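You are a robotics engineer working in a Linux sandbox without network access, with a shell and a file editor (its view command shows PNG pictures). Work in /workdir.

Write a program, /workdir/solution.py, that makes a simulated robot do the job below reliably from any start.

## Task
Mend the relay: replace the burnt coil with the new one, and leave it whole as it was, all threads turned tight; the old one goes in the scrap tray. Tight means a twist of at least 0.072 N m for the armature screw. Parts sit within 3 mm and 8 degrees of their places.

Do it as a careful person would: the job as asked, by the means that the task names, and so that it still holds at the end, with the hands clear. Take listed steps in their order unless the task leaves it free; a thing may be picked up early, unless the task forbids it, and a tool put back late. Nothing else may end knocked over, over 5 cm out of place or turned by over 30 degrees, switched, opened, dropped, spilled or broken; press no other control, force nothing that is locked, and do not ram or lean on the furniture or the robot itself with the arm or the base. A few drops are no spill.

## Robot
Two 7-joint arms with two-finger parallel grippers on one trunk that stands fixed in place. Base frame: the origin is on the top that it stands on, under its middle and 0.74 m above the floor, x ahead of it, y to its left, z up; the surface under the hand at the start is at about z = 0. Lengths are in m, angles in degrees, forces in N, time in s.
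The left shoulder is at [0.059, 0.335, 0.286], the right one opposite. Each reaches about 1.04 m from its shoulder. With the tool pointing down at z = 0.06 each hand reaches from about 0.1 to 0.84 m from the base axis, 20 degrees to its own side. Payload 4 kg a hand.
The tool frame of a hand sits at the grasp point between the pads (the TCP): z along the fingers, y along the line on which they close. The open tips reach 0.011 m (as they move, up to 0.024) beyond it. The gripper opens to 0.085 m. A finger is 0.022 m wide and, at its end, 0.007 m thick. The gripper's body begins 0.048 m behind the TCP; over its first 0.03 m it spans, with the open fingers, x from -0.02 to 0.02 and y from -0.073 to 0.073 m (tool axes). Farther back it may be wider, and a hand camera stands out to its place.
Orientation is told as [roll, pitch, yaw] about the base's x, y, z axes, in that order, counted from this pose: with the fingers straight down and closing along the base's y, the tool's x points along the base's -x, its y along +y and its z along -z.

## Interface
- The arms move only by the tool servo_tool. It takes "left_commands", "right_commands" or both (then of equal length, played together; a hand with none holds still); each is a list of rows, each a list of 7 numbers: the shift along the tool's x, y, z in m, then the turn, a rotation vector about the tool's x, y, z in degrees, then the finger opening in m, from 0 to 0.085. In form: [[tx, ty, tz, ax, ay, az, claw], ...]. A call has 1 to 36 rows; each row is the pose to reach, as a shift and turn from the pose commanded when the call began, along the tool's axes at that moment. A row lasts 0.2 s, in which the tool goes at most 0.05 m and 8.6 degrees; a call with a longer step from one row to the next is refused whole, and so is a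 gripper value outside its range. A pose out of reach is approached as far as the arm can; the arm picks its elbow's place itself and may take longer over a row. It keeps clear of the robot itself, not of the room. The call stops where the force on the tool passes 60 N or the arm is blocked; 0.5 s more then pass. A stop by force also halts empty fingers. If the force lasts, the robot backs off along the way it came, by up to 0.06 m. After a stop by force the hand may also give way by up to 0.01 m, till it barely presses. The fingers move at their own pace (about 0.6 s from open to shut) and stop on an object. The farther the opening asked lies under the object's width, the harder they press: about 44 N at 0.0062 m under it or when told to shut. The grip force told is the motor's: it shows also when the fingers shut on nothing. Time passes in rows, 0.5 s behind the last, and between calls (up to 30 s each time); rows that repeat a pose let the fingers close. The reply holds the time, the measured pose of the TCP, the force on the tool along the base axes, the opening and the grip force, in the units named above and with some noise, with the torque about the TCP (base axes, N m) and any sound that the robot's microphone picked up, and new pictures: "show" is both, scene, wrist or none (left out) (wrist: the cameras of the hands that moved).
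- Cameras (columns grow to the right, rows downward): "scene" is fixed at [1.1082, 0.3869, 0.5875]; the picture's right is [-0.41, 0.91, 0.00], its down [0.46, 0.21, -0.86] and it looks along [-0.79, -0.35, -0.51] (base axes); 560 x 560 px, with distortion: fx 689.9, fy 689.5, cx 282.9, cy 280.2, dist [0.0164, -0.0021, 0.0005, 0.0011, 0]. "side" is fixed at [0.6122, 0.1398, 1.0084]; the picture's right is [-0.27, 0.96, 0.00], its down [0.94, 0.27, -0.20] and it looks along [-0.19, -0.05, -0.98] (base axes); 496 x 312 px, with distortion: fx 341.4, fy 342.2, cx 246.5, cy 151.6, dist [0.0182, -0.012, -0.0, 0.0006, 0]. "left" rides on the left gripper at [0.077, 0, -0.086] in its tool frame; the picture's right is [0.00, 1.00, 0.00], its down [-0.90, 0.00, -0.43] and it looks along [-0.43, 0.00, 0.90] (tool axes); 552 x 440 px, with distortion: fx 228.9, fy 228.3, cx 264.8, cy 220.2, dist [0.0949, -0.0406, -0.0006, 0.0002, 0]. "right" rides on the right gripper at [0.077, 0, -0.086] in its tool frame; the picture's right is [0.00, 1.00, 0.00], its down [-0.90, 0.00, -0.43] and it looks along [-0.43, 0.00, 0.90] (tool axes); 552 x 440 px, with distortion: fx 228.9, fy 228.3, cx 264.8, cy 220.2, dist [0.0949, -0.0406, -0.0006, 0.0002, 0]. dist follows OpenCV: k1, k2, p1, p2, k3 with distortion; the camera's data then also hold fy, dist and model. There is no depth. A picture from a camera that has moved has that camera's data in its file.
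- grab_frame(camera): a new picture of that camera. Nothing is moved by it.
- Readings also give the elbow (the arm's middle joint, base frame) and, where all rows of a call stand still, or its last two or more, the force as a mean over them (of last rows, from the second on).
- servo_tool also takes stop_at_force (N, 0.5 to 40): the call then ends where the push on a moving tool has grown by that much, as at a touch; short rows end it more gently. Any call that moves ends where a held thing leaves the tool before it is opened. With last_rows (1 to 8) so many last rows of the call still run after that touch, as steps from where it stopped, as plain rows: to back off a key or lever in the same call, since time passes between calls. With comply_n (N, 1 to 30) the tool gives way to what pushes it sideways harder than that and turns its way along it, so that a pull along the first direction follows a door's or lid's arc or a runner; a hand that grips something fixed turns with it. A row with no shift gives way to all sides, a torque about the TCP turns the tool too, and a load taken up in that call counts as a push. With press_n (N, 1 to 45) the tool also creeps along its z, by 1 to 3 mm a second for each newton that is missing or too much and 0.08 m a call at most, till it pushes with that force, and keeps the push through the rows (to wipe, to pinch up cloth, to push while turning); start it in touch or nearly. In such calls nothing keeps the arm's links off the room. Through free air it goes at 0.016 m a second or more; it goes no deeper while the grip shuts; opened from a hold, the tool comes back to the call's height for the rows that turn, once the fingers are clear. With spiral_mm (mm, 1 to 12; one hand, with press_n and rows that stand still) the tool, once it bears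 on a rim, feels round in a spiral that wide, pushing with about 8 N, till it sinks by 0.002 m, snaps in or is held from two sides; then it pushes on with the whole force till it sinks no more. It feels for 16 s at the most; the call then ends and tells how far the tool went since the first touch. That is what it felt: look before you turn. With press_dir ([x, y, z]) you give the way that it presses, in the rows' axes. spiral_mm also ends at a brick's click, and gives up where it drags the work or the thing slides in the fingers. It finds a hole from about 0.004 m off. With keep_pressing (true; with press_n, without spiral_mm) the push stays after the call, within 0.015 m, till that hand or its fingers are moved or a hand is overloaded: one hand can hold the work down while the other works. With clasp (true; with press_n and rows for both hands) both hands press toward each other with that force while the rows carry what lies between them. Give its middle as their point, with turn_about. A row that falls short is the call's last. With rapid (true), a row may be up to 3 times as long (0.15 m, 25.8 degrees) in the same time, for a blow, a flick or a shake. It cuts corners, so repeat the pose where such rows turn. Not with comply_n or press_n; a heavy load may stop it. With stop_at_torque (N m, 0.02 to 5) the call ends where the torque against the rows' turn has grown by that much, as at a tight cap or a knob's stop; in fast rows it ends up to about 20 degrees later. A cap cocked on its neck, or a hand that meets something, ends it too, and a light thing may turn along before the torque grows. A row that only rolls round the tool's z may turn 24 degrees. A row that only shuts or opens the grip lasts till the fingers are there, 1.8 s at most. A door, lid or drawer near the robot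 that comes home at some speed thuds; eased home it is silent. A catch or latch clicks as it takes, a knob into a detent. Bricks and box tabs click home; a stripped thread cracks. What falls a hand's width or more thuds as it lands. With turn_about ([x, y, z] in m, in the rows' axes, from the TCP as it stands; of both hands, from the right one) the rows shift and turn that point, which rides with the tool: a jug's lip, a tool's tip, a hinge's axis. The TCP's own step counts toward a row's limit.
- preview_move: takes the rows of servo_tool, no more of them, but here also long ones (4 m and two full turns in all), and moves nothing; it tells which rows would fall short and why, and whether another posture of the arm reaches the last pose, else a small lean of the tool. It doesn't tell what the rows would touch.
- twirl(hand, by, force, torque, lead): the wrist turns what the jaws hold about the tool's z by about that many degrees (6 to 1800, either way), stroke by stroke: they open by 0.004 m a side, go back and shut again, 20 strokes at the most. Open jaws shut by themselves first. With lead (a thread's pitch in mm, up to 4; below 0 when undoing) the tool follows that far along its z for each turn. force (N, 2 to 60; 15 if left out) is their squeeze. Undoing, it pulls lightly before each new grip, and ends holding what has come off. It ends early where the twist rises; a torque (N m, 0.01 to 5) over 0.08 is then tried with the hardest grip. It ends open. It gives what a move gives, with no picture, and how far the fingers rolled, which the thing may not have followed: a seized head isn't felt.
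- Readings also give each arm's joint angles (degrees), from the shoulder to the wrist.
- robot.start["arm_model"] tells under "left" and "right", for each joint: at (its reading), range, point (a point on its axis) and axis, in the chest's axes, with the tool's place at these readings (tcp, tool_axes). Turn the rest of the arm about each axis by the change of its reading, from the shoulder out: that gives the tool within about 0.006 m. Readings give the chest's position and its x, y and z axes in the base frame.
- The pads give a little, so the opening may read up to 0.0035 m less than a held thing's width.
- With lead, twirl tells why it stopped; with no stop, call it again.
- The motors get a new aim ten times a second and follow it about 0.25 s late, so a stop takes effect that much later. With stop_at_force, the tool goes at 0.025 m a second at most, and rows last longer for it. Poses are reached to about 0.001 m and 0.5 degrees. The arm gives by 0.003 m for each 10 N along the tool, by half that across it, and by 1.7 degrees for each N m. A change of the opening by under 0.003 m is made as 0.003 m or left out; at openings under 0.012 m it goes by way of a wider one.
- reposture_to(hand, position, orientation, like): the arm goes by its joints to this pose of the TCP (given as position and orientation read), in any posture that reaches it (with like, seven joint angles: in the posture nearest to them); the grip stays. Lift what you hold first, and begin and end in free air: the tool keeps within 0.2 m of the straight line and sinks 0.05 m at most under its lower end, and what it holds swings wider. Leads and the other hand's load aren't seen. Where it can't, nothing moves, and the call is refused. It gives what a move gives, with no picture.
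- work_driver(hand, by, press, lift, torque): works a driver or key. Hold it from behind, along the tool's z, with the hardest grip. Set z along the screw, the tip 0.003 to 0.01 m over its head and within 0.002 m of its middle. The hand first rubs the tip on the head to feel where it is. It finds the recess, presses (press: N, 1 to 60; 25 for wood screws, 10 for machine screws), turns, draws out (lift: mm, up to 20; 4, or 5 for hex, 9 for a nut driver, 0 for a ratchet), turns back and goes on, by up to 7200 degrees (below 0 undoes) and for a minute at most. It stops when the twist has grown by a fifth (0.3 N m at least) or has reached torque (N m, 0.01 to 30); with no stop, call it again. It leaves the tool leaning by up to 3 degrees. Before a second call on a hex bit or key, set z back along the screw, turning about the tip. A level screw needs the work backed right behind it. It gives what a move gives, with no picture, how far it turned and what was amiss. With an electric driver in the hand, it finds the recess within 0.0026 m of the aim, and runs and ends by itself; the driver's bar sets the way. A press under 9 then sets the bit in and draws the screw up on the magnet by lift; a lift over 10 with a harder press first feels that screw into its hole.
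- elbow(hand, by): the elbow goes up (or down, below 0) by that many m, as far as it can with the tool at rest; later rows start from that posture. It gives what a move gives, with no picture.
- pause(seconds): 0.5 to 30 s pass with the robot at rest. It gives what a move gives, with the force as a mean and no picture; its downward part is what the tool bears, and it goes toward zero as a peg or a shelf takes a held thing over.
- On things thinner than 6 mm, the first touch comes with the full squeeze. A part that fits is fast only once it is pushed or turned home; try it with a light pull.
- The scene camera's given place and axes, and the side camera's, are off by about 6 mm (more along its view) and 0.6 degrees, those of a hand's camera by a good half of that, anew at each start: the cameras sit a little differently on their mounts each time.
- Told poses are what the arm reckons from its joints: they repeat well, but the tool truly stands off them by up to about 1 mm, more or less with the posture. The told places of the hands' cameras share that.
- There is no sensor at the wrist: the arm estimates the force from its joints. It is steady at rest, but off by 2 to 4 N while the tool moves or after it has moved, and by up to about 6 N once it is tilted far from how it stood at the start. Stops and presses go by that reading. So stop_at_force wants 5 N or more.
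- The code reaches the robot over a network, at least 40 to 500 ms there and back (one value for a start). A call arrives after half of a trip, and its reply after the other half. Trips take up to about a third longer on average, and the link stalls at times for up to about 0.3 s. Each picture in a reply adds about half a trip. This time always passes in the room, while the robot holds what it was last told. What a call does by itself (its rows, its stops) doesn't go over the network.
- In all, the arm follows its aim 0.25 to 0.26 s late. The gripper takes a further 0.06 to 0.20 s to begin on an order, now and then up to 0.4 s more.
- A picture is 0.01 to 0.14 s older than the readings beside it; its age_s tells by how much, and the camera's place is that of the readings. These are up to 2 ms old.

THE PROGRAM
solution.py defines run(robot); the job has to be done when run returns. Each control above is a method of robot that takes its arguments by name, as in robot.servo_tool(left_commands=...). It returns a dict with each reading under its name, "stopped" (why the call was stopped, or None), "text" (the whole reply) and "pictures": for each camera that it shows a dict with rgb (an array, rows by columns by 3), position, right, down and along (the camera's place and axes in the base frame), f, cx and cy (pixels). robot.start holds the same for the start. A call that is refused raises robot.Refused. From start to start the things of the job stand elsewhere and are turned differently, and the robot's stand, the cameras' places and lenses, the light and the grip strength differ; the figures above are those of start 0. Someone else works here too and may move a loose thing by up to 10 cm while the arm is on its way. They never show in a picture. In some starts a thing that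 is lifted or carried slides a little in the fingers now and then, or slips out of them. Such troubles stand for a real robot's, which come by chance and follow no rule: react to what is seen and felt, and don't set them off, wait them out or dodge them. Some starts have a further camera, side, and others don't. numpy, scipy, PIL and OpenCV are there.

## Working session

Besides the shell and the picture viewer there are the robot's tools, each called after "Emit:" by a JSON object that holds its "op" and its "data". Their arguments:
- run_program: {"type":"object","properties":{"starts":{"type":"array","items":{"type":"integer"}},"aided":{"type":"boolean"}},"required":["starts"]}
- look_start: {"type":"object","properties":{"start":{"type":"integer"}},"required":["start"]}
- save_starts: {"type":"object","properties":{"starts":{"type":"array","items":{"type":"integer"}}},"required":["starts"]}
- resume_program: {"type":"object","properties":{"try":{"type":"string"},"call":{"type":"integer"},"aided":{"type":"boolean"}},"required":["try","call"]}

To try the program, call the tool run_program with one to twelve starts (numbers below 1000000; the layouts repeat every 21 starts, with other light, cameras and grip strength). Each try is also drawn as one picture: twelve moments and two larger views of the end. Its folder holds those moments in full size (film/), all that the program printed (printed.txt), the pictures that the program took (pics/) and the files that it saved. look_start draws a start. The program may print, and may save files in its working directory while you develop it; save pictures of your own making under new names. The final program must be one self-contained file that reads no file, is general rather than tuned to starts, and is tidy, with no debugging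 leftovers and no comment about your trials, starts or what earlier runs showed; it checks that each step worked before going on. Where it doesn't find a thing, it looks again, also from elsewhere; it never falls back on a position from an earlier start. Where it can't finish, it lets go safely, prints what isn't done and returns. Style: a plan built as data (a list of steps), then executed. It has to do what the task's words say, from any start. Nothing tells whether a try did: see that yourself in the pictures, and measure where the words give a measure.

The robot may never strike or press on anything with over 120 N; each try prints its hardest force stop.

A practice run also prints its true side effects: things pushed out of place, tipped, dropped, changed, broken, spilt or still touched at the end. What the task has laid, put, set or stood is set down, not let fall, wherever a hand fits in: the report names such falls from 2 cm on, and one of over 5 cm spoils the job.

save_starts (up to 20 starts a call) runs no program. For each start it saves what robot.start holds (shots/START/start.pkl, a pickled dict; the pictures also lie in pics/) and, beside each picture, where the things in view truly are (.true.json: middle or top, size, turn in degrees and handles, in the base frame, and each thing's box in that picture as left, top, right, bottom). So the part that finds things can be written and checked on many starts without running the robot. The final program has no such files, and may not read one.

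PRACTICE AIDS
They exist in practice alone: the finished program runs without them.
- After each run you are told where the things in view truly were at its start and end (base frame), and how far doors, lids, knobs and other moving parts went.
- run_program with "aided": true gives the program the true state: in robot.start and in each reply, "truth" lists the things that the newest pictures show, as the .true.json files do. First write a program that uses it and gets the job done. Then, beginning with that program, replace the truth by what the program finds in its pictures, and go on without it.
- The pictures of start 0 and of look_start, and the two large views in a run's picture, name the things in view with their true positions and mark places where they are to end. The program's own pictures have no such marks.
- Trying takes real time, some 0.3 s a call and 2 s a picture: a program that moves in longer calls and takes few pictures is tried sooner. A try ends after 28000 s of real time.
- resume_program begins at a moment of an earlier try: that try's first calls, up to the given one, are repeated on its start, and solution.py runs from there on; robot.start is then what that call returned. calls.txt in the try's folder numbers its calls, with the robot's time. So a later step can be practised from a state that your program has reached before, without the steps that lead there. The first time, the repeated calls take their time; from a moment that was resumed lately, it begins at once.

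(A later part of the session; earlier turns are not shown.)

Emit:
{"op": "run_program", "data": {"starts": [0,2,4,9,11,15,16,17], "aided": true}}

```text
start 0: the program ran to its end; ended at 270 s after 107 calls; force stops 0; side effects: relay driver is still touched; picture: runs/021_start0/film.png
truly, at the start (base frame, m): coil middle [0.709, 0.01, 0.029], turned -149.0 degrees; relay armature middle [0.452, 0.07, 0.084], turned -180.0 degrees; armature screw middle [0.425, 0.07, 0.077], turned -180.0 degrees; relay cover middle [0.45, 0.07, 0.06], turned -180.0 degrees; burnt coil middle [0.456, 0.07, 0.053], turned -180.0 degrees; scrap tray top [0.221, -0.025, 0.004], turned 161.0 degrees; leaflet middle [0.414, -0.254, 0.133], turned -177.0 degrees; cross screwdriver middle [0.232, 0.132, 0.015], turned 0.0 degrees; scrap tray middle [0.221, -0.025, 0.015], turned 161.0 degrees
truly, at the end (base frame, m): coil middle [0.709, 0.01, 0.029], turned -149.0 degrees; relay armature middle [0.452, 0.07, 0.084], turned -180.0 degrees; armature screw middle [0.425, 0.07, 0.077], turned -180.0 degrees; relay cover middle [0.521, 0.258, 0.036], turned 179.0 degrees; burnt coil middle [0.456, 0.07, 0.053], turned -180.0 degrees; scrap tray top [0.221, -0.025, 0.004], turned 161.0 degrees; cross screwdriver middle [0.351, 0.223, 0.118], turned -81.0 degrees; scrap tray middle [0.221, -0.025, 0.015], turned 161.0 degrees; leaflet middle [0.414, -0.254, 0.133], turned -177.0 degrees; kitting board middle [0.726, 0.061, 0.008], turned 160.0 degrees
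88   1  63 -72]
[47 t133 undo] grip drv right [0.2132, 0.1323, 0.0258] [-0.1, 0.0, 179.7] F [-0.8, -2.3, 0.1] w 0.0278 q [ 71  45  -1  98   1  37 -72]
[48 t135 undo] INHAND cross screwdriver right [18.8  0.2 10.8]  yaw 0.0 tilt 0 z 0.015
[56 t152 undo] give right [0.3495, 0.2201, 0.1496] [0.4, -45.1, 97.9] F [-0.7, -3.1, -1.6] w 0.0278 q [ 45  39  -2 102 -78  34 -61]
[58 t156 undo] pre take left [0.3384, 0.3057, 0.2281] [41.8, -0.1, -172.0] F [0.5, 1.0, 3.4] w 0.0503 q [-37  14  -1 125 -39  69  51]
[64 t166 undo] taken left [0.3443, 0.26, 0.1765] [41.2, 0.1, -172.1] F [0.6, 0.4, 3.2] w 0.0292 q [-31  19  -5 132 -47  55  56]
[65 t168 undo] INHAND cross screwdriver left [ 0.1  4.2 66.5]  yaw -82.0 tilt 45 z 0.129
[70 t180 undo] SLIDE cross screwdriver left [-122.8   19.7  170.9] [-122.9   15.5  104.4] yaw -33.0 tilt 159 z 0.008
[70 t180 undo] RETRY the left hand lost what it held
[70 t180 undo]  left [0.344, 0.2605, 0.1767] [34.9, 25.0, 156.9] F [0.5, 0.7, 3.9] w 0.0 q [-37  20 -11 132 -46  54  94]
[70 t180 undo]  right [0.3627, 0.1291, 0.1571] [-0.4, -44.8, 98.3] F [-0.5, -2.4, -0.5] w 0.0603 q [ 36  34  -1 112 -78  39 -52]
[78 t200 undo] TRUE cross screwdriver [0.246, 0.178, 0.008] -33.0 157
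[78 t200 undo] TRUE armature screw [0.425, 0.07, 0.077] -180.0 0
[81 t216 undo] over driver right [0.2305, 0.1879, 0.2003] [0.1, 0.0, 146.9] F [1.6, -2.4, -1.7] w 0.0851 q [  72   37    0   74    0   69 -105]
[88 t230 undo] grip drv right [0.2302, 0.1883, 0.0256] [0.0, 0.0, 146.9] F [0.3, -2.2, 1.5] w 0.0281 q [  72   50    1   85   -1   45 -104]
[89 t231 undo] INHAND cross screwdriver right [19.7 -0.5 17.6]  yaw -33.0 tilt 157 z 0.008
[97 t248 undo] give right [0.3504, 0.2197, 0.1506] [-0.2, -45.2, 98.3] F [1.6, -1.7, -1.1] w 0.0281 q [ 45  39  -2 102 -79  34 -60]
[99 t253 undo] pre take left [0.3376, 0.3104, 0.2235] [41.7, -0.2, -172.1] F [1.0, -0.3, 1.6] w 0.05 q [-36  15   1 125 -39  69  52]
[105 t264 undo] taken left [0.3437, 0.2625, 0.1723] [42.2, -0.2, -172.1] F [-0.8, -4.3, 7.1] w 0.0292 q [-31  20  -3 132 -48  56  58]
[106 t267 undo] INHAND cross screwdriver left [ 0.7 -3.4 66.8]  yaw -81.0 tilt 125 z 0.118
[107 t269 undo] RETRY the right hand fell short of its goal
[107 t269 undo]  left [0.3445, 0.2645, 0.1701] [41.8, -0.2, -171.8] F [0.0, 0.9, 2.9] w 0.0292 q [-31  20  -3 132 -48  55  58]
[107 t269 undo]  right [0.3632, 0.1252, 0.1626] [-0.4, -45.1, 98.0] F [-1.9, -2.0, -0.1] w 0.0603 q [ 35  33   0 112 -78  39 -52]
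STUCK holding
END 107 269.4 elbow -0.3319

start 2: the program ran to its end; ended at 1052 s after 427 calls; force stops 0; side effects: none; picture: runs/021_start2/film.png
truly, at the start (base frame, m): coil middle [0.681, 0.166, 0.021], turned 48.0 degrees; relay armature middle [0.502, 0.07, 0.084], turned 180.0 degrees; armature screw middle [0.475, 0.07, 0.077], turned 180.0 degrees; relay cover middle [0.5, 0.07, 0.06], turned 180.0 degrees; burnt coil middle [0.506, 0.07, 0.053], turned 180.0 degrees; scrap tray top [0.242, -0.063, 0.004], turned -178.0 degrees; leaflet middle [0.59, -0.188, 0.133], turned -177.0 degrees; scrap tray middle [0.242, -0.063, 0.015], turned -178.0 degrees; cross screwdriver middle [0.23, 0.053, 0.015], turned -6.0 degrees; kitting board middle [0.78, 0.03, 0.008], turned 180.0 degrees
truly, at the end (base frame, m): coil middle [0.506, 0.07, 0.053], turned -180.0 degrees; relay armature middle [0.502, 0.07, 0.084], turned 180.0 degrees; armature screw middle [0.475, 0.07, 0.081], turned 93.0 degrees; relay cover middle [0.5, 0.07, 0.06], turned 180.0 degrees; burnt coil middle [0.257, -0.063, 0.025], turned -178.0 degrees; scrap tray top [0.242, -0.063, 0.004], turned -178.0 degrees; leaflet middle [0.59, -0.188, 0.133], turned -177.0 degrees; cross screwdriver middle [0.231, 0.054, 0.015], turned -6.0 degrees; kitting board middle [0.78, 0.03, 0.008], turned 180.0 degrees; scrap tray middle [0.242, -0.063, 0.015], turned -178.0 degrees
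 Tz -0.12 0.01 
[375 t938 tighten] stroke 3 k0 e [ 0.3 -0.   0.3] [0.1 0.1 0.2] L0.1680 end [ 1.1 -0.3 84.2] d 69.0 top 0.087 F [-0.5, 2.4, -0.3] Tz -0.26 -0.06 stopped in row 15 (left hand): the torque grew by the amount asked; the commanded pose is 
[376 t939 tighten] tight [-0.33, -0.2, -0.09] -3.4000000000000004
[376 t939 tighten] TRUE armature screw [0.475, 0.07, 0.081] 93.0 0
[385 t957 tighten] offer left [0.3448, 0.259, 0.1759] [41.7, 0.1, -172.1] F [-2.4, -1.2, -1.1] w 0.0293 q [-27  19   1 132 -49  57  58]
[391 t971 tighten] back right [0.3494, 0.2203, 0.1499] [-0.1, -45.2, 98.0] F [-3.5, -2.2, 1.6] w 0.0277 q [ 39  40 -10 102 -75  29 -62]
[401 t995 tighten] down -0.0008 True right [0.2117, 0.0555, 0.0252] [0.4, 0.0, 173.9] F [-0.4, -1.0, 1.3] w 0.0277 q [ 69  39   0 112   0  29 -74]
[403 t998 tighten] TRUE cross screwdriver [0.231, 0.054, 0.015] -6.0 0
[413 t1021 cover_on] grip cov left [0.5711, 0.2709, 0.0513] [0.2, 0.3, 179.9] F [-0.1, -0.3, -0.4] w 0.0547 q [ 6 44 -1 92  1 44 -7]
[414 t1022 cover_on] INHAND relay cover left [-0.2 -0.2 15.3]  yaw 180.0 tilt 0 z 0.036
[421 t1041 cover_on] cover touch True left [0.5005, 0.0691, 0.0767] [-0.2, 0.0, 179.9] F [0.1, 0.0, -0.4] w 0.0547 q [ 30  42  -2  91   2  48 -32]
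[421 t1041 cover_on] TRUE relay cover [0.5, 0.069, 0.061] 180.0 0
[422 t1043 cover_on] TEXT ['heard: snap']
[422 t1043 cover_on] press 15 left [0.5008, 0.0697, 0.0756] [0.0, 0.2, 179.9] F [-2.8, 1.6, 13.7] w 0.0547 q [ 29  42  -2  91   2  47 -32]
[422 t1043 cover_on] TRUE relay cover [0.5, 0.07, 0.06] 180.0 0
[423 t1045 cover_on] press 30 left [0.5007, 0.0698, 0.0751] [-0.1, 0.4, 180.0] F [-7.3, 4.3, 29.3] w 0.0547 q [ 30  42  -2  91   2  46 -32]
[423 t1045 cover_on] TRUE relay cover [0.5, 0.07, 0.06] 180.0 0
[424 t1046 cover_on] SLIDE relay cover left [-1.9 -0.2  8.7] [-1.7 -0.  -6.6] yaw 180.0 tilt 0 z 0.06
[424 t1046 cover_on] press 45 left [0.5018, 0.0698, 0.0687] [-0.1, 0.6, 179.9] F [-11.2, 7.3, 45.7] w 0.0551 q [ 30  43  -1  91   2  46 -32]
[424 t1046 cover_on] TRUE relay cover [0.5, 0.07, 0.06] 180.0 0
[427 t1052 cover_on] TRUE relay cover [0.5, 0.07, 0.06] 180.0 0
[427 t1052 cover_on] TRUE coil [0.506, 0.07, 0.053] -180.0 0
[427 t1052 cover_on] TRUE relay armature [0.502, 0.07, 0.084] 180.0 0
[427 t1052 cover_on] TRUE armature screw [0.475, 0.07, 0.081] 93.0 0
[427 t1052 cover_on] TRUE burnt coil [0.257, -0.063, 0.025] -178.0 0
[427 t1052 cover_on] TRUE cross screwdriver [0.231, 0.054, 0.015] -6.0 0
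END 427 1051.6 elbow -0.3299

start 4: the program ran to its end; ended at 1084 s after 466 calls; force stops 0; side effects: none; picture: runs/021_start4/film.png
truly, at the start (base frame, m): coil middle [0.864, 0.262, 0.024], turned 140.0 degrees; relay armature middle [0.552, 0.12, 0.084], turned 180.0 degrees; relay cover middle [0.55, 0.12, 0.06], turned 180.0 degrees; burnt coil middle [0.556, 0.12, 0.053], turned 180.0 degrees; scrap tray top [0.31, -0.008, 0.004], turned -167.0 degrees; cross screwdriver middle [0.332, 0.174, 0.015], turned -36.0 degrees; scrap tray middle [0.31, -0.008, 0.015], turned -167.0 degrees; leaflet middle [0.669, -0.081, 0.133], turned 176.0 degrees
truly, at the end (base frame, m): coil middle [0.556, 0.119, 0.053], turned -180.0 degrees; relay armature middle [0.552, 0.119, 0.084], turned 180.0 degrees; armature screw middle [0.525, 0.12, 0.077], turned -52.0 degrees; relay cover middle [0.55, 0.12, 0.06], turned 180.0 degrees; burnt coil middle [0.324, -0.004, 0.025], turned -167.0 degrees; scrap tray top [0.31, -0.008, 0.004], turned -167.0 degrees; leaflet middle [0.669, -0.081, 0.133], turned 176.0 degrees; cross screwdriver middle [0.332, 0.176, 0.015], turned -36.0 degrees; kitting board middle [0.78, 0.163, 0.008], turned -166.0 degrees; scrap tray middle [0.31, -0.008, 0.015], turned -167.0 degrees
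0.01] 25.999999999999993
[420 t984 tighten] TRUE armature screw [0.525, 0.12, 0.077] -52.0 0
[426 t996 tighten] SLIDE cross screwdriver left [ 0.1  5.  66.1] [0.3 2.  0.2] yaw -82.0 tilt 45 z 0.131
[426 t996 tighten] offer left [0.3445, 0.3105, 0.1768] [42.0, 0.0, -172.3] F [0.2, -0.7, -1.7] w 0.0292 q [-36  22   0 128 -42  62  59]
[431 t1009 tighten] back right [0.3501, 0.2699, 0.1502] [0.0, -44.8, 98.0] F [-1.7, -0.9, -0.4] w 0.0275 q [ 44  43 -10  94 -67  28 -74]
[432 t1010 tighten] SLIDE cross screwdriver right [18.9  0.2  9.2] [-0.2  0.2 -2.1] yaw -82.0 tilt 45 z 0.13
[439 t1028 tighten] down -0.0013 True right [0.3163, 0.1861, 0.0247] [0.0, -0.2, 144.0] F [-0.4, 0.3, 0.4] w 0.0275 q [ 64  53   1  77  -1  50 -98]
[441 t1031 tighten] TRUE cross screwdriver [0.332, 0.176, 0.015] -36.0 0
[444 t1039 tighten] POSTURE right [ 4. -0.  5.  0. -1. -0.  1.] []
[453 t1057 cover_on] grip cov left [0.6213, 0.3186, 0.0512] [0.0, -0.2, 179.9] F [1.3, -0.3, -0.4] w 0.0548 q [ 0 49 -1 80  1 51 -2]
[454 t1058 cover_on] INHAND relay cover left [-0.2  0.6 15.2]  yaw 180.0 tilt 0 z 0.036
[460 t1074 cover_on] cover touch True left [0.5511, 0.12, 0.0764] [0.0, -0.1, 179.9] F [0.0, -1.7, 0.6] w 0.0548 q [ 22  44  -1  86   1  50 -24]
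[460 t1074 cover_on] TRUE relay cover [0.55, 0.12, 0.061] 180.0 0
[461 t1076 cover_on] press 15 left [0.5514, 0.12, 0.0761] [0.0, -0.1, 180.0] F [-4.2, -0.6, 15.6] w 0.0548 q [ 22  44  -1  86   1  50 -24]
[461 t1076 cover_on] TRUE relay cover [0.551, 0.12, 0.061] 180.0 0
[462 t1077 cover_on] TEXT ['heard: snap']
[462 t1077 cover_on] press 30 left [0.551, 0.1199, 0.0744] [0.0, 0.2, -180.0] F [-9.1, 3.0, 28.7] w 0.0548 q [ 22  44  -1  86   1  50 -24]
[462 t1077 cover_on] TRUE relay cover [0.55, 0.12, 0.06] 180.0 0
[463 t1079 cover_on] SLIDE relay cover left [-2.6 -0.1  8.4] [-2.4 -0.7 -6.8] yaw 180.0 tilt 0 z 0.06
[463 t1079 cover_on] press 45 left [0.5526, 0.1199, 0.0684] [0.0, 0.3, -179.9] F [-11.5, 5.5, 44.2] w 0.0556 q [ 22  45  -1  86   1  49 -24]
[463 t1079 cover_on] TRUE relay cover [0.55, 0.12, 0.06] 180.0 0
[466 t1083 cover_on] TRUE relay cover [0.55, 0.12, 0.06] 180.0 0
[466 t1083 cover_on] TRUE coil [0.556, 0.119, 0.053] -180.0 0
[466 t1083 cover_on] TRUE relay armature [0.552, 0.119, 0.084] 180.0 0
[466 t1083 cover_on] TRUE armature screw [0.525, 0.12, 0.077] -52.0 0
[466 t1083 cover_on] TRUE burnt coil [0.324, -0.004, 0.025] -167.0 0
[466 t1083 cover_on] TRUE cross screwdriver [0.332, 0.176, 0.015] -36.0 0
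END 466 1083.3 elbow -0.3301

start 9: the program ran to its end; ended at 719 s after 321 calls; force stops 0; side effects: relay coil is still touched; picture: runs/021_start9/film.png
truly, at the start (base frame, m): coil middle [0.79, 0.258, 0.021], turned -97.0 degrees; relay armature middle [0.402, 0.07, 0.084], turned 180.0 degrees; armature screw middle [0.375, 0.07, 0.077], turned 180.0 degrees; relay cover middle [0.4, 0.07, 0.06], turned 180.0 degrees; burnt coil middle [0.406, 0.07, 0.053], turned 180.0 degrees; scrap tray top [0.14, 0.002, 0.004], turned 166.0 degrees; leaflet middle [0.406, -0.237, 0.133], turned -165.0 degrees; scrap tray middle [0.14, 0.002, 0.015], turned 166.0 degrees; cross screwdriver middle [0.167, 0.129, 0.015], turned -12.0 degrees
truly, at the end (base frame, m): coil middle [0.351, 0.25, 0.072], turned -95.0 degrees; relay armature middle [0.395, 0.167, 0.007], turned -161.0 degrees; armature screw middle [0.368, 0.159, 0.007], turned 162.0 degrees; relay cover middle [0.479, 0.27, 0.036], turned 173.0 degrees; burnt coil middle [0.155, -0.002, 0.025], turned 166.0 degrees; scrap tray top [0.14, 0.002, 0.004], turned 166.0 degrees; cross screwdriver middle [0.166, 0.125, 0.012], turned -16.0 degrees; scrap tray middle [0.14, 0.002, 0.015], turned 166.0 degrees; leaflet middle [0.406, -0.237, 0.133], turned -165.0 degrees; kitting board middle [0.68, 0.03, 0.008], turned 180.0 degrees
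 [2.8, 1.6, -0.1] w 0.0248 q [ 40  39 -10 102 -73  29 -64]
[262 t602 undo] down 0.0014 True right [0.1486, 0.1336, 0.0274] [-0.2, -0.3, 168.0] F [0.1, 0.3, -1.2] w 0.0248 q [ 79  43   0 101   0  35 -90]
[264 t605 undo] TRUE cross screwdriver [0.166, 0.125, 0.012] -16.0 101
[276 t632 armature_off] grip arm left [0.4078, 0.0696, 0.1027] [-0.3, 0.0, 0.3] F [1.2, 0.1, -0.5] w 0.0219 q [ 35  32  -3 106   2  42 142]
[277 t632 armature_off] INHAND relay armature left [ 5.8 -0.5 18.7]  yaw 180.0 tilt 0 z 0.084
[285 t646 armature_off] down 0.0004 True left [0.3999, 0.1698, 0.0259] [0.2, 0.1, 20.1] F [-1.3, -0.2, 1.3] w 0.0219 q [ 26  37   1 120  -2  24 136]
[287 t649 armature_off] TRUE relay armature [0.395, 0.167, 0.007] -161.0 0
[287 t649 armature_off] TRUE armature screw [0.368, 0.159, 0.007] 162.0 0
[296 t670 burnt_out] grip old left [0.4059, 0.0695, 0.0722] [-0.3, 0.0, -179.9] F [0.4, 1.3, -0.2] w 0.0335 q [ 38  35   1 107   0  38 -37]
[297 t670 burnt_out] INHAND burnt coil left [ 0.1  0.6 19.2]  yaw 180.0 tilt 0 z 0.053
[301 t678 burnt_out] tray left [0.1551, -0.0016, 0.1303] [0.3, 0.3, 166.0] F [-0.2, -0.3, -1.4] w 0.0335 q [ 68  20  -7 120   4  39 -64]
[303 t684 burnt_out] down 0.0004 True left [0.1546, -0.0022, 0.0444] [0.0, 0.1, 166.0] F [-0.4, -1.2, -0.7] w 0.0335 q [ 71  32  -4 125   6  23 -66]
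[305 t686 burnt_out] TRUE burnt coil [0.155, -0.002, 0.025] 166.0 0
[306 t688 stage] TRUE coil [0.79, 0.258, 0.021] -97.0 0
[306 t688 stage] pitch -18.05840110784601 -6.0130859816643065
[308 t693 stage] far left [0.7455, 0.2626, 0.2019] [-0.1, 18.0, 173.8] F [0.4, -1.0, 1.1] w 0.0848 q [ 5 44  0 63  0 55  1]
[315 t704 stage] grip new left [0.7879, 0.2577, 0.0395] [0.0, 18.1, 174.3] F [0.9, -0.2, -0.4] w 0.0356 q [ 6 60  0 61  0 41  0]
[316 t705 stage] INHAND coil left [-3.7  0.5 18.3]  yaw -97.0 tilt 0 z 0.021
[319 t714 stage] stage left [0.3472, 0.25, 0.1295] [0.3, 18.0, -177.9] F [0.7, -1.2, -1.2] w 0.0351 q [ 44   8  24 144  16  12 -38]
[320 t719 stage] TEXT ['left hand out of reach, approached as far as the arm can: row 3 (row 3: joint 4 at its end (1 is at the shoulder); short by 0.011 m and 0.0 degrees)']
[320 t719 stage] RETRY the left hand fell short of its goal
[320 t719 stage]  left [0.3492, 0.2501, 0.0907] [-0.1, 17.8, -178.1] F [0.2, 0.0, -0.9] w 0.0351 q [ -29   52  -86  145   87   65 -119]
[320 t719 stage]  right [0.4202, -0.29, 0.4199] [0.1, 0.0, 179.9] F [-0.9, 0.0, -1.2] w 0.0608 q [ 7  7  1 79  0 95 -6]
STUCK holding
END 320 719.4 elbow -0.3289

start 11: the program ran to its end; ended at 654 s after 261 calls; force stops 0; side effects: none; picture: runs/021_start11/film.png
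truly, at the start (base frame, m): coil middle [0.875, 0.126, 0.029], turned -85.0 degrees; relay armature middle [0.552, 0.12, 0.084], turned 180.0 degrees; armature screw middle [0.525, 0.12, 0.077], turned 180.0 degrees; relay cover middle [0.55, 0.12, 0.06], turned 180.0 degrees; burnt coil middle [0.556, 0.12, 0.053], turned 180.0 degrees; scrap tray top [0.369, 0.051, 0.004], turned 170.0 degrees; leaflet middle [0.475, -0.143, 0.133], turned -178.0 degrees; scrap tray middle [0.369, 0.051, 0.015], turned 170.0 degrees; cross screwdriver middle [0.217, 0.202, 0.015], turned -14.0 degrees
truly, at the end (base frame, m): coil middle [0.851, 0.051, 0.026], turned 108.0 degrees; relay armature middle [0.545, 0.218, 0.007], turned -160.0 degrees; armature screw middle [0.519, 0.209, 0.007], turned -3.0 degrees; relay cover middle [0.619, 0.32, 0.036], turned -180.0 degrees; burnt coil middle [0.384, 0.048, 0.025], turned 170.0 degrees; scrap tray top [0.369, 0.051, 0.004], turned 170.0 degrees; kitting board middle [0.842, 0.13, 0.008], turned -145.0 degrees; leaflet middle [0.475, -0.143, 0.133], turned -178.0 degrees; scrap tray middle [0.369, 0.051, 0.015], turned 170.0 degrees
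 True right [0.1988, 0.2065, 0.0256] [0.3, 0.1, 166.2] F [0.7, -0.3, 1.0] w 0.0276 q [ 76  51   1  82  -1  47 -89]
[197 t506 undo] TRUE cross screwdriver [0.217, 0.203, 0.015] -13.0 0
[209 t538 armature_off] grip arm left [0.5582, 0.1199, 0.1029] [-0.3, 0.0, 0.1] F [-0.1, 1.3, 1.5] w 0.0221 q [ 21  43  -2  83   2  54 156]
[210 t539 armature_off] INHAND relay armature left [ 6.2  0.2 18.9]  yaw -180.0 tilt 0 z 0.084
[218 t556 armature_off] down 0.0004 True left [0.5503, 0.22, 0.0259] [0.1, 0.0, 19.7] F [-0.4, 1.3, 1.7] w 0.0221 q [ 14  46   2  95  -2  40 150]
[220 t559 armature_off] TRUE relay armature [0.545, 0.218, 0.007] -160.0 0
[220 t559 armature_off] TRUE armature screw [0.519, 0.209, 0.007] -3.0 0
[228 t582 burnt_out] grip old left [0.5555, 0.1203, 0.0727] [0.2, 0.1, -179.9] F [-0.6, -1.2, -0.7] w 0.0335 q [ 23  45   1  85  -1  50 -22]
[229 t583 burnt_out] INHAND burnt coil left [ 0.5  0.2 19.7]  yaw -180.0 tilt 0 z 0.053
[233 t591 burnt_out] tray left [0.3841, 0.0477, 0.1293] [0.1, -0.1, 170.1] F [0.2, -0.3, -0.8] w 0.0335 q [ 39  29  -3 105   2  46 -33]
[238 t602 burnt_out] down 0.0007 True left [0.3835, 0.0483, 0.0447] [-0.3, 0.2, 170.1] F [-0.1, 0.5, 3.2] w 0.0335 q [ 40  38  -2 109   3  33 -34]
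[240 t605 burnt_out] TRUE burnt coil [0.384, 0.048, 0.025] 170.0 0
[241 t607 stage] TRUE coil [0.875, 0.126, 0.029] -85.0 0
[241 t607 stage] pitch -38.44463658617242 -14.366189601896979
[243 t612 stage] far left [0.7871, 0.1483, 0.1853] [0.0, 38.2, 165.6] F [3.0, -1.3, 3.2] w 0.0848 q [13 44 -1 78  2 20 -1]
[250 t625 stage] grip new left [0.8715, 0.1271, 0.0462] [-0.3, 38.9, 165.5] F [3.0, -0.7, 4.9] w 0.0341 q [14 65 -1 59  2 17  0]
[251 t627 stage] INHAND coil left [-7.9  0.3 15.7]  yaw -85.0 tilt 0 z 0.029
[254 t633 stage] SLIDE coil left [-25.   87.1 111.4] [-17.   86.8  95.7] yaw 108.0 tilt 89 z 0.027
[254 t633 stage] RETRY the left hand lost what it held
[254 t633 stage]  left [0.8268, 0.1468, 0.13] [0.0, 38.2, 165.1] F [2.3, -0.3, 2.9] w 0.0 q [12 52 -3 70  2 19  1]
[254 t633 stage]  right [0.4198, -0.2902, 0.4198] [-0.2, 0.1, 179.8] F [-0.6, 0.2, 1.2] w 0.0603 q [10  6  5 79 -1 94 -6]
[260 t650 stage] TRUE coil [0.851, 0.051, 0.026] 108.0 92
[260 t650 stage] TRUE armature screw [0.519, 0.209, 0.007] -3.0 0
[261 t653 stage] TEXT ['left hand out of reach, approached as far as the arm can: row 9 (row 9: joint 4 at its end (1 is at the shoulder); short by 0.005 m and 1.0 degrees)']
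STUCK the left hand fell short of its goal
END 261 653.2 elbow -0.328

start 15: the program ran to its end; ended at 1193 s after 487 calls; force stops 0; side effects: none; picture: runs/021_start15/film.png
truly, at the start (base frame, m): coil middle [0.794, 0.16, 0.029], turned -53.0 degrees; relay armature middle [0.502, 0.12, 0.084], turned 180.0 degrees; armature screw middle [0.475, 0.12, 0.077], turned 180.0 degrees; relay cover middle [0.5, 0.12, 0.06], turned 180.0 degrees; burnt coil middle [0.506, 0.12, 0.053], turned 180.0 degrees; scrap tray top [0.325, 0.039, 0.004], turned -172.0 degrees; leaflet middle [0.447, -0.178, 0.133], turned 176.0 degrees; cross screwdriver middle [0.294, 0.24, 0.015], turned -35.0 degrees; scrap tray middle [0.325, 0.039, 0.015], turned -172.0 degrees
truly, at the end (base frame, m): coil middle [0.506, 0.12, 0.053], turned 0.0 degrees; relay armature middle [0.502, 0.12, 0.084], turned 180.0 degrees; armature screw middle [0.475, 0.12, 0.077], turned -49.0 degrees; relay cover middle [0.5, 0.12, 0.06], turned 180.0 degrees; burnt coil middle [0.34, 0.042, 0.025], turned -172.0 degrees; scrap tray top [0.325, 0.039, 0.004], turned -172.0 degrees; scrap tray middle [0.325, 0.039, 0.015], turned -172.0 degrees; kitting board middle [0.746, 0.146, 0.008], turned -161.0 degrees; cross screwdriver middle [0.295, 0.24, 0.015], turned -35.0 degrees; leaflet middle [0.447, -0.178, 0.133], turned 176.0 degrees
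z 0.02 0.11 
[429 t1072 tighten] stroke 12 k0 e [-0.3 -0.1  0.3] [-0.1 -0.1 -0.4] L0.1699 end [ 0.  -0.5 80.7] d 123.0 top 0.084 F [-0.1, -0.1, 0.0] Tz 0.14 0.08 stopped in row 21 (left hand): the torque grew by the amount asked; the commanded pose is 
[430 t1074 tighten] tight [0.2, 0.11, 0.06] -61.70000000000002
[430 t1074 tighten] TRUE armature screw [0.475, 0.12, 0.077] -49.0 0
[439 t1091 tighten] offer left [0.3439, 0.3105, 0.1777] [41.7, -0.1, -172.1] F [0.7, 0.4, -1.2] w 0.0291 q [-35  21   1 128 -42  62  59]
[447 t1108 tighten] back right [0.35, 0.2704, 0.1507] [0.2, -44.9, 97.9] F [-1.3, -0.4, -1.1] w 0.0276 q [ 44  43 -10  94 -68  28 -74]
[457 t1131 tighten] down -0.0004 True right [0.279, 0.2513, 0.0256] [0.1, 0.0, 144.9] F [-1.2, 0.4, 0.0] w 0.0276 q [  70   58    1   65   -1   57 -104]
[459 t1134 tighten] TRUE cross screwdriver [0.295, 0.24, 0.015] -35.0 0
[471 t1160 cover_on] grip cov left [0.5696, 0.3201, 0.0506] [-0.1, 0.3, 179.7] F [-0.4, 0.4, -0.6] w 0.0552 q [ 0 44 -1 93  1 43 -2]
[472 t1161 cover_on] INHAND relay cover left [-0.8  0.1 14.6]  yaw 180.0 tilt 0 z 0.036
[481 t1182 cover_on] cover touch True left [0.5007, 0.12, 0.0762] [0.1, 0.0, 179.7] F [-0.9, -0.7, 1.2] w 0.0548 q [ 24  40  -2  96   2  44 -26]
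[481 t1182 cover_on] TRUE relay cover [0.5, 0.12, 0.061] 180.0 0
[482 t1184 cover_on] press 15 left [0.501, 0.1197, 0.0757] [0.1, 0.1, 179.7] F [-3.7, 0.3, 15.2] w 0.0552 q [ 24  40  -2  96   2  44 -26]
[482 t1184 cover_on] TRUE relay cover [0.501, 0.12, 0.061] 180.0 0
[483 t1186 cover_on] TEXT ['heard: snap']
[483 t1186 cover_on] press 30 left [0.5003, 0.1196, 0.0748] [0.0, 0.2, 179.7] F [-9.0, 3.7, 29.3] w 0.0552 q [ 24  40  -2  96   2  44 -27]
[483 t1186 cover_on] TRUE relay cover [0.5, 0.12, 0.06] 180.0 0
[484 t1188 cover_on] SLIDE relay cover left [-2.  -0.4  8.5] [-1.2 -0.5 -6.1] yaw 180.0 tilt 0 z 0.06
[484 t1188 cover_on] press 45 left [0.5019, 0.1196, 0.0685] [0.1, 0.5, 179.8] F [-11.5, 4.7, 44.1] w 0.0552 q [ 24  40  -2  96   2  43 -27]
[484 t1188 cover_on] TRUE relay cover [0.5, 0.12, 0.06] 180.0 0
[487 t1193 cover_on] TRUE relay cover [0.5, 0.12, 0.06] 180.0 0
[487 t1193 cover_on] TRUE coil [0.506, 0.12, 0.053] 0.0 0
[487 t1193 cover_on] TRUE relay armature [0.502, 0.12, 0.084] 180.0 0
[487 t1193 cover_on] TRUE armature screw [0.475, 0.12, 0.077] -49.0 0
[487 t1193 cover_on] TRUE burnt coil [0.34, 0.042, 0.025] -172.0 0
[487 t1193 cover_on] TRUE cross screwdriver [0.295, 0.24, 0.015] -35.0 0
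END 487 1192.6 elbow -0.3302

start 16: the program ran to its end; ended at 1078 s after 498 calls; force stops 0; side effects: none; picture: runs/021_start16/film.png
truly, at the start (base frame, m): coil middle [0.926, 0.057, 0.021], turned -133.0 degrees; relay armature middle [0.502, 0.07, 0.084], turned 180.0 degrees; armature screw middle [0.475, 0.07, 0.077], turned 180.0 degrees; relay cover middle [0.5, 0.07, 0.06], turned 180.0 degrees; burnt coil middle [0.506, 0.07, 0.053], turned 180.0 degrees; scrap tray top [0.256, -0.057, 0.004], turned 175.0 degrees; leaflet middle [0.538, -0.247, 0.133], turned 176.0 degrees; scrap tray middle [0.256, -0.057, 0.015], turned 175.0 degrees; cross screwdriver middle [0.167, 0.162, 0.015], turned -10.0 degrees
truly, at the end (base frame, m): coil middle [0.506, 0.07, 0.053], turned 0.0 degrees; relay armature middle [0.502, 0.07, 0.084], turned 180.0 degrees; armature screw middle [0.475, 0.07, 0.077], turned -144.0 degrees; relay cover middle [0.5, 0.07, 0.06], turned 180.0 degrees; burnt coil middle [0.271, -0.059, 0.025], turned 175.0 degrees; scrap tray top [0.256, -0.057, 0.004], turned 175.0 degrees; scrap tray middle [0.256, -0.057, 0.015], turned 175.0 degrees; kitting board middle [0.78, 0.03, 0.008], turned 180.0 degrees; leaflet middle [0.538, -0.247, 0.133], turned 176.0 degrees; cross screwdriver middle [0.168, 0.162, 0.015], turned -10.0 degrees
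 80.4] d 38.0 top 0.084 F [0.4, -2.7, 2.0] Tz 0.18 0.17 stopped in row 21 (left hand): the torque grew by the amount asked; the commanded pose is 
[443 t976 tighten] tight [0.33, 0.06, 0.15] -67.09999999999998
[443 t976 tighten] TRUE armature screw [0.475, 0.07, 0.077] -144.0 0
[452 t990 tighten] offer left [0.3439, 0.2603, 0.1774] [41.6, -0.1, -171.8] F [-0.5, -2.9, -0.4] w 0.0291 q [-27  19   2 132 -48  57  58]
[460 t1005 tighten] back right [0.3498, 0.2209, 0.1507] [-0.2, -45.1, 97.8] F [2.0, 0.3, 0.1] w 0.0284 q [ 39  40 -11 102 -74  28 -63]
[461 t1007 tighten] SLIDE cross screwdriver right [20.1 -0.   9.3] [ 0.3 -0.1 -2.5] yaw -82.0 tilt 45 z 0.129
[469 t1025 tighten] down -0.0011 True right [0.1483, 0.1656, 0.0249] [0.1, -0.1, 169.9] F [-0.7, 0.2, -0.5] w 0.0281 q [ 80  46   0  94  -1  40 -89]
[471 t1028 tighten] TRUE cross screwdriver [0.168, 0.162, 0.015] -10.0 0
[482 t1049 cover_on] grip cov left [0.5713, 0.27, 0.0513] [0.0, 0.0, 179.9] F [-0.1, -0.3, 3.4] w 0.0548 q [ 6 45 -1 91  1 44 -7]
[483 t1050 cover_on] INHAND relay cover left [-0.3 -0.1 15.2]  yaw 180.0 tilt 0 z 0.036
[492 t1069 cover_on] cover touch True left [0.5004, 0.0699, 0.0764] [0.0, 0.0, 179.9] F [0.5, -1.1, 3.0] w 0.0548 q [ 30  42  -1  91   1  47 -32]
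[492 t1069 cover_on] TRUE relay cover [0.5, 0.07, 0.061] 180.0 0
[493 t1070 cover_on] press 15 left [0.5008, 0.0698, 0.0762] [0.0, 0.1, 179.9] F [-2.0, 0.2, 15.1] w 0.0548 q [ 30  42  -1  91   1  47 -31]
[493 t1070 cover_on] TRUE relay cover [0.5, 0.07, 0.061] 180.0 0
[494 t1072 cover_on] TEXT ['heard: snap']
[494 t1072 cover_on] press 30 left [0.5001, 0.0701, 0.0752] [0.0, 0.0, 179.9] F [-8.0, 3.4, 29.7] w 0.0548 q [ 30  42  -1  91   1  47 -31]
[494 t1072 cover_on] TRUE relay cover [0.5, 0.07, 0.06] 180.0 0
[495 t1073 cover_on] SLIDE relay cover left [-1.2  0.  12.1] [-0.9  0.1 -3.1] yaw 180.0 tilt 0 z 0.06
[495 t1073 cover_on] press 45 left [0.5011, 0.07, 0.0721] [0.0, 0.5, -180.0] F [-9.7, 4.9, 42.3] w 0.0548 q [ 30  42  -1  91   1  46 -32]
[495 t1073 cover_on] TRUE relay cover [0.5, 0.07, 0.06] 180.0 0
[498 t1078 cover_on] TRUE relay cover [0.5, 0.07, 0.06] 180.0 0
[498 t1078 cover_on] TRUE coil [0.506, 0.07, 0.053] 0.0 0
[498 t1078 cover_on] TRUE relay armature [0.502, 0.07, 0.084] 180.0 0
[498 t1078 cover_on] TRUE armature screw [0.475, 0.07, 0.077] -144.0 0
[498 t1078 cover_on] TRUE burnt coil [0.271, -0.059, 0.025] 175.0 0
[498 t1078 cover_on] TRUE cross screwdriver [0.168, 0.162, 0.015] -10.0 0
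END 498 1077.5 elbow -0.3511

start 17: the program ran to its end; ended at 568 s after 226 calls; force stops 0; side effects: relay armature is still touched; picture: runs/021_start17/film.png
truly, at the start (base frame, m): coil middle [0.812, 0.11, 0.024], turned -122.0 degrees; relay armature middle [0.402, 0.07, 0.084], turned -180.0 degrees; armature screw middle [0.375, 0.07, 0.077], turned -180.0 degrees; relay cover middle [0.4, 0.07, 0.06], turned -180.0 degrees; burnt coil middle [0.406, 0.07, 0.053], turned -180.0 degrees; scrap tray top [0.178, -0.118, 0.004], turned -178.0 degrees; leaflet middle [0.533, -0.209, 0.133], turned -178.0 degrees; scrap tray middle [0.178, -0.118, 0.015], turned -178.0 degrees
truly, at the end (base frame, m): coil middle [0.812, 0.11, 0.024], turned -122.0 degrees; relay armature middle [0.399, 0.166, 0.097], turned -154.0 degrees; armature screw middle [0.378, 0.154, 0.082], turned -134.0 degrees; relay cover middle [0.469, 0.27, 0.036], turned 180.0 degrees; burnt coil middle [0.406, 0.07, 0.053], turned -180.0 degrees; scrap tray top [0.178, -0.118, 0.004], turned -178.0 degrees; kitting board middle [0.72, 0.149, 0.008], turned 151.0 degrees; leaflet middle [0.533, -0.209, 0.133], turned -178.0 degrees; scrap tray middle [0.178, -0.118, 0.015], turned -178.0 degrees; cross screwdriver middle [0.041, 0.137, 0.015], turned -19.0 degrees
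p 0.088 F [0.0, 0.2, 2.5] Tz -0.26 -0.28 
[165 t425 undo] stroke 14 k0 e [ 0.3 -0.1  0. ] [ 0.3 -0.1  0. ] L0.1680 end [ 0.3  0.2 85.5] d 179.0 top 0.089 F [-1.3, -2.9, 5.8] Tz -0.15 -0.26 
[173 t444 undo] offer left [0.3447, 0.2588, 0.1764] [41.7, -0.1, -171.8] F [-3.9, -1.3, 0.2] w 0.0293 q [-29  19  -2 132 -48  56  57]
[181 t461 undo] back right [0.3501, 0.2199, 0.1504] [0.3, -45.2, 98.1] F [0.2, 0.2, 1.5] w 0.0275 q [ 39  40 -11 102 -73  29 -63]
[189 t482 undo] down -0.0004 True right [0.0222, 0.1425, 0.0256] [0.0, 0.0, 160.9] F [0.9, -1.6, -0.2] w 0.0275 q [  95   44    0  101   -1   36 -113]
[191 t485 undo] TRUE cross screwdriver [0.041, 0.137, 0.015] -19.0 0
[203 t517 armature_off] grip arm left [0.408, 0.0694, 0.1027] [0.0, 0.3, 0.0] F [-0.3, 0.4, 0.9] w 0.022 q [ 35  32  -2 105   2  43 142]
[204 t518 armature_off] INHAND relay armature left [ 5.9  0.6 18.7]  yaw -180.0 tilt 0 z 0.084
[206 t521 armature_off] SLIDE relay armature left [ 5.1  0.9 27.2] [-0.8  0.3  8.5] yaw -180.0 tilt 25 z 0.097
[207 t523 armature_off] SLIDE relay armature left [ 20.6 -64.6  44.6] [ 15.5 -65.5  17.4] yaw 179.0 tilt 0 z 0.084
[207 t523 armature_off] RETRY the left hand lost what it held
[207 t523 armature_off]  left [0.4066, 0.1369, 0.1282] [-0.5, -0.5, 13.4] F [0.5, 1.5, -2.5] w 0.0 q [ 29  25   0 112   0  42 138]
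[207 t523 armature_off]  right [0.4198, -0.2904, 0.4201] [0.1, 0.2, -179.9] F [0.8, -0.3, 0.4] w 0.0605 q [10  6  4 79  0 95 -6]
[212 t531 armature_off] POSTURE left [-4.  0. -5. -0.  1. -0. -1.] []
[213 t532 armature_off] TRUE relay armature [0.402, 0.069, 0.084] 179.0 0
[213 t532 armature_off] TRUE armature screw [0.375, 0.07, 0.082] 172.0 0
[222 t562 armature_off] grip arm left [0.4078, 0.0687, 0.1025] [0.2, -0.2, -1.1] F [-0.5, -0.8, 0.5] w 0.022 q [ 35  32  -3 106   3  43 142]
[223 t563 armature_off] INHAND relay armature left [ 5.9  0.1 18.5]  yaw 179.0 tilt 0 z 0.084
[225 t566 armature_off] SLIDE relay armature left [ 5.5  0.3 26. ] [-0.4  0.2  7.5] yaw 179.0 tilt 24 z 0.097
[226 t568 armature_off] SLIDE relay armature left [ 6.1 -2.1 31.1] [ 0.6 -2.5  5.1] yaw -154.0 tilt 27 z 0.097
[226 t568 armature_off] RETRY the left hand fell short of its goal
[226 t568 armature_off]  left [0.4046, 0.1703, 0.1281] [-0.6, -0.5, 20.0] F [-2.7, 0.0, -1.4] w 0.0229 q [ 27  23   3 115  -2  41 137]
[226 t568 armature_off]  right [0.4198, -0.2903, 0.4201] [0.1, 0.2, -179.9] F [-0.7, -0.7, 0.2] w 0.0851 q [10  6  4 79  0 94 -6]
STUCK holding
END 226 568.3 elbow -0.341
```

```bash
cd /workdir; for n in 0 2 4 9 11 15 16 17; do echo "== $n"; grep -h "SLIDE\|MOVED\|RETRY\|REFUSED\|POSTURE\|TEXT" runs/021_start$n/printed.txt | grep -v "heard: pop\|heard: snap\|cover_on\] SLIDE" | sed 's/cross screwdriver/drv/' | cut -c1-170 | head -24; done
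```

```text
== 0
[70 t180 undo] SLIDE drv left [-122.8   19.7  170.9] [-122.9   15.5  104.4] yaw -33.0 tilt 159 z 0.008
[70 t180 undo] RETRY the left hand lost what it held
[107 t269 undo] RETRY the right hand fell short of its goal
== 2
[3 t14 survey] POSTURE left [-6.  0. -6. -0.  0.  0. -1.] []
[195 t493 undo] SLIDE drv right [18.4 -0.8  8.9] [-0.  -0.6 -2.3] yaw -82.0 tilt 45 z 0.13
== 4
[3 t14 survey] POSTURE left [ 9. -0.  9.  0.  0. -0. -0.] []
[68 t168 undo] SLIDE drv left [-1.1  3.6 64.7] [-0.8 -2.2 -0.3] yaw -77.0 tilt 86 z 0.128
[148 t362 undo] SLIDE drv left [ 1.1  4.5 64.9] [2.2 0.9 0.2] yaw 152.0 tilt 86 z 0.192
[191 t457 undo] SLIDE drv right [19.8 -0.9  9.2] [ 0.6 -0.7 -2.1] yaw -82.0 tilt 45 z 0.129
[250 t585 stage] MOVED coil [0.864 0.262 0.024] -> [0.869 0.261 0.028] yaw 153.0 tilt 15
[340 t789 tighten] SLIDE drv left [-0.2  3.  65.9] [-0.4 -2.1 -1. ] yaw -30.0 tilt 87 z 0.252
[426 t996 tighten] SLIDE drv left [ 0.1  5.  66.1] [0.3 2.  0.2] yaw -82.0 tilt 45 z 0.131
[432 t1010 tighten] SLIDE drv right [18.9  0.2  9.2] [-0.2  0.2 -2.1] yaw -82.0 tilt 45 z 0.13
[444 t1039 tighten] POSTURE right [ 4. -0.  5.  0. -1. -0.  1.] []
== 9
[66 t156 undo] MOVED relay cover [0.47  0.27  0.036] -> [0.479 0.27  0.036] yaw 173.0 tilt 0
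[66 t156 undo] SLIDE drv left [102.4 -33.6 213. ] [102.5 -38.  146.6] yaw -120.0 tilt 68 z 0.015
[66 t156 undo] TEXT ['heard: thud', 'stopped (left hand): the held thing left the tool; the commanded pose is now the measured one']
[66 t156 undo] POSTURE left [ -36.    5.    4.   14.  -20.    6. -112.] ['heard: thud', 'stopped (left hand): the held thing left the tool; the commanded pose is now the 
[66 t156 undo] RETRY the left hand lost what it held
[70 t170 undo] POSTURE left [-6.  0. -7. -0.  1. -0. -1.] []
[85 t205 undo] REFUSED reposture_to it found no way there; nothing moved
[124 t295 undo] SLIDE drv left [-0.2  0.7 66.6] [ 0.1  2.2 -0.9] yaw 58.0 tilt 86 z 0.189
[149 t352 undo] SLIDE drv left [ 0.2 -0.5 62.4] [ 0.3 -1.2 -4.2] yaw 50.0 tilt 86 z 0.197
[232 t540 undo] SLIDE drv left [ 1.9 -0.  57.7] [ 1.7  0.5 -4.7] yaw 56.0 tilt 87 z 0.198
[320 t719 stage] TEXT ['left hand out of reach, approached as far as the arm can: row 3 (row 3: joint 4 at its end (1 is at the shoulder); short by 0.011 m and 0.0 degree
[320 t719 stage] RETRY the left hand fell short of its goal
== 11
[3 t12 survey] POSTURE left [-11.   0. -11.  -0.   0.   0.  -0.] []
[72 t186 undo] POSTURE right [ 5. -0.  6.  0. -1.  0.  1.] []
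[113 t298 undo] SLIDE drv left [-1.6  3.5 64. ] [-1.3 -0.5 -2.7] yaw 149.0 tilt 87 z 0.193
[167 t435 undo] SLIDE drv left [-0.4  3.9 61.8] [ 1.2  0.5 -2.2] yaw 157.0 tilt 87 z 0.195
[195 t503 undo] SLIDE drv right [17.5 -0.8  9.6] [-0.8 -0.3 -2. ] yaw -13.0 tilt 1 z 0.016
[254 t633 stage] SLIDE coil left [-25.   87.1 111.4] [-17.   86.8  95.7] yaw 108.0 tilt 89 z 0.027
[254 t633 stage] RETRY the left hand lost what it held
[261 t653 stage] TEXT ['left hand out of reach, approached as far as the arm can: row 9 (row 9: joint 4 at its end (1 is at the shoulder); short by 0.005 m and 1.0 degree
== 15
[3 t15 survey] POSTURE left [ 8. -0.  8.  0.  0. -0.  0.] []
== 16
[237 t526 stage] MOVED coil [0.926 0.057 0.021] -> [0.946 0.106 0.021] yaw -129.0 tilt 0
[237 t526 stage] RETRY moved before
[461 t1007 tighten] SLIDE drv right [20.1 -0.   9.3] [ 0.3 -0.1 -2.5] yaw -82.0 tilt 45 z 0.129
== 17
[2 t10 survey] POSTURE right [-5.  0. -6. -0.  1. -0. -1.] []
[3 t11 survey] POSTURE left [-7.  0. -8. -0.  1. -0. -1.] []
[6 t17 survey] POSTURE left [-5.  0. -5. -0.  2. -0. -1.] []
[206 t521 armature_off] SLIDE relay armature left [ 5.1  0.9 27.2] [-0.8  0.3  8.5] yaw -180.0 tilt 25 z 0.097
[207 t523 armature_off] SLIDE relay armature left [ 20.6 -64.6  44.6] [ 15.5 -65.5  17.4] yaw 179.0 tilt 0 z 0.084
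[207 t523 armature_off] RETRY the left hand lost what it held
[212 t531 armature_off] POSTURE left [-4.  0. -5. -0.  1. -0. -1.] []
[225 t566 armature_off] SLIDE relay armature left [ 5.5  0.3 26. ] [-0.4  0.2  7.5] yaw 179.0 tilt 24 z 0.097
[226 t568 armature_off] SLIDE relay armature left [ 6.1 -2.1 31.1] [ 0.6 -2.5  5.1] yaw -154.0 tilt 27 z 0.097
[226 t568 armature_off] RETRY the left hand fell short of its goal
```

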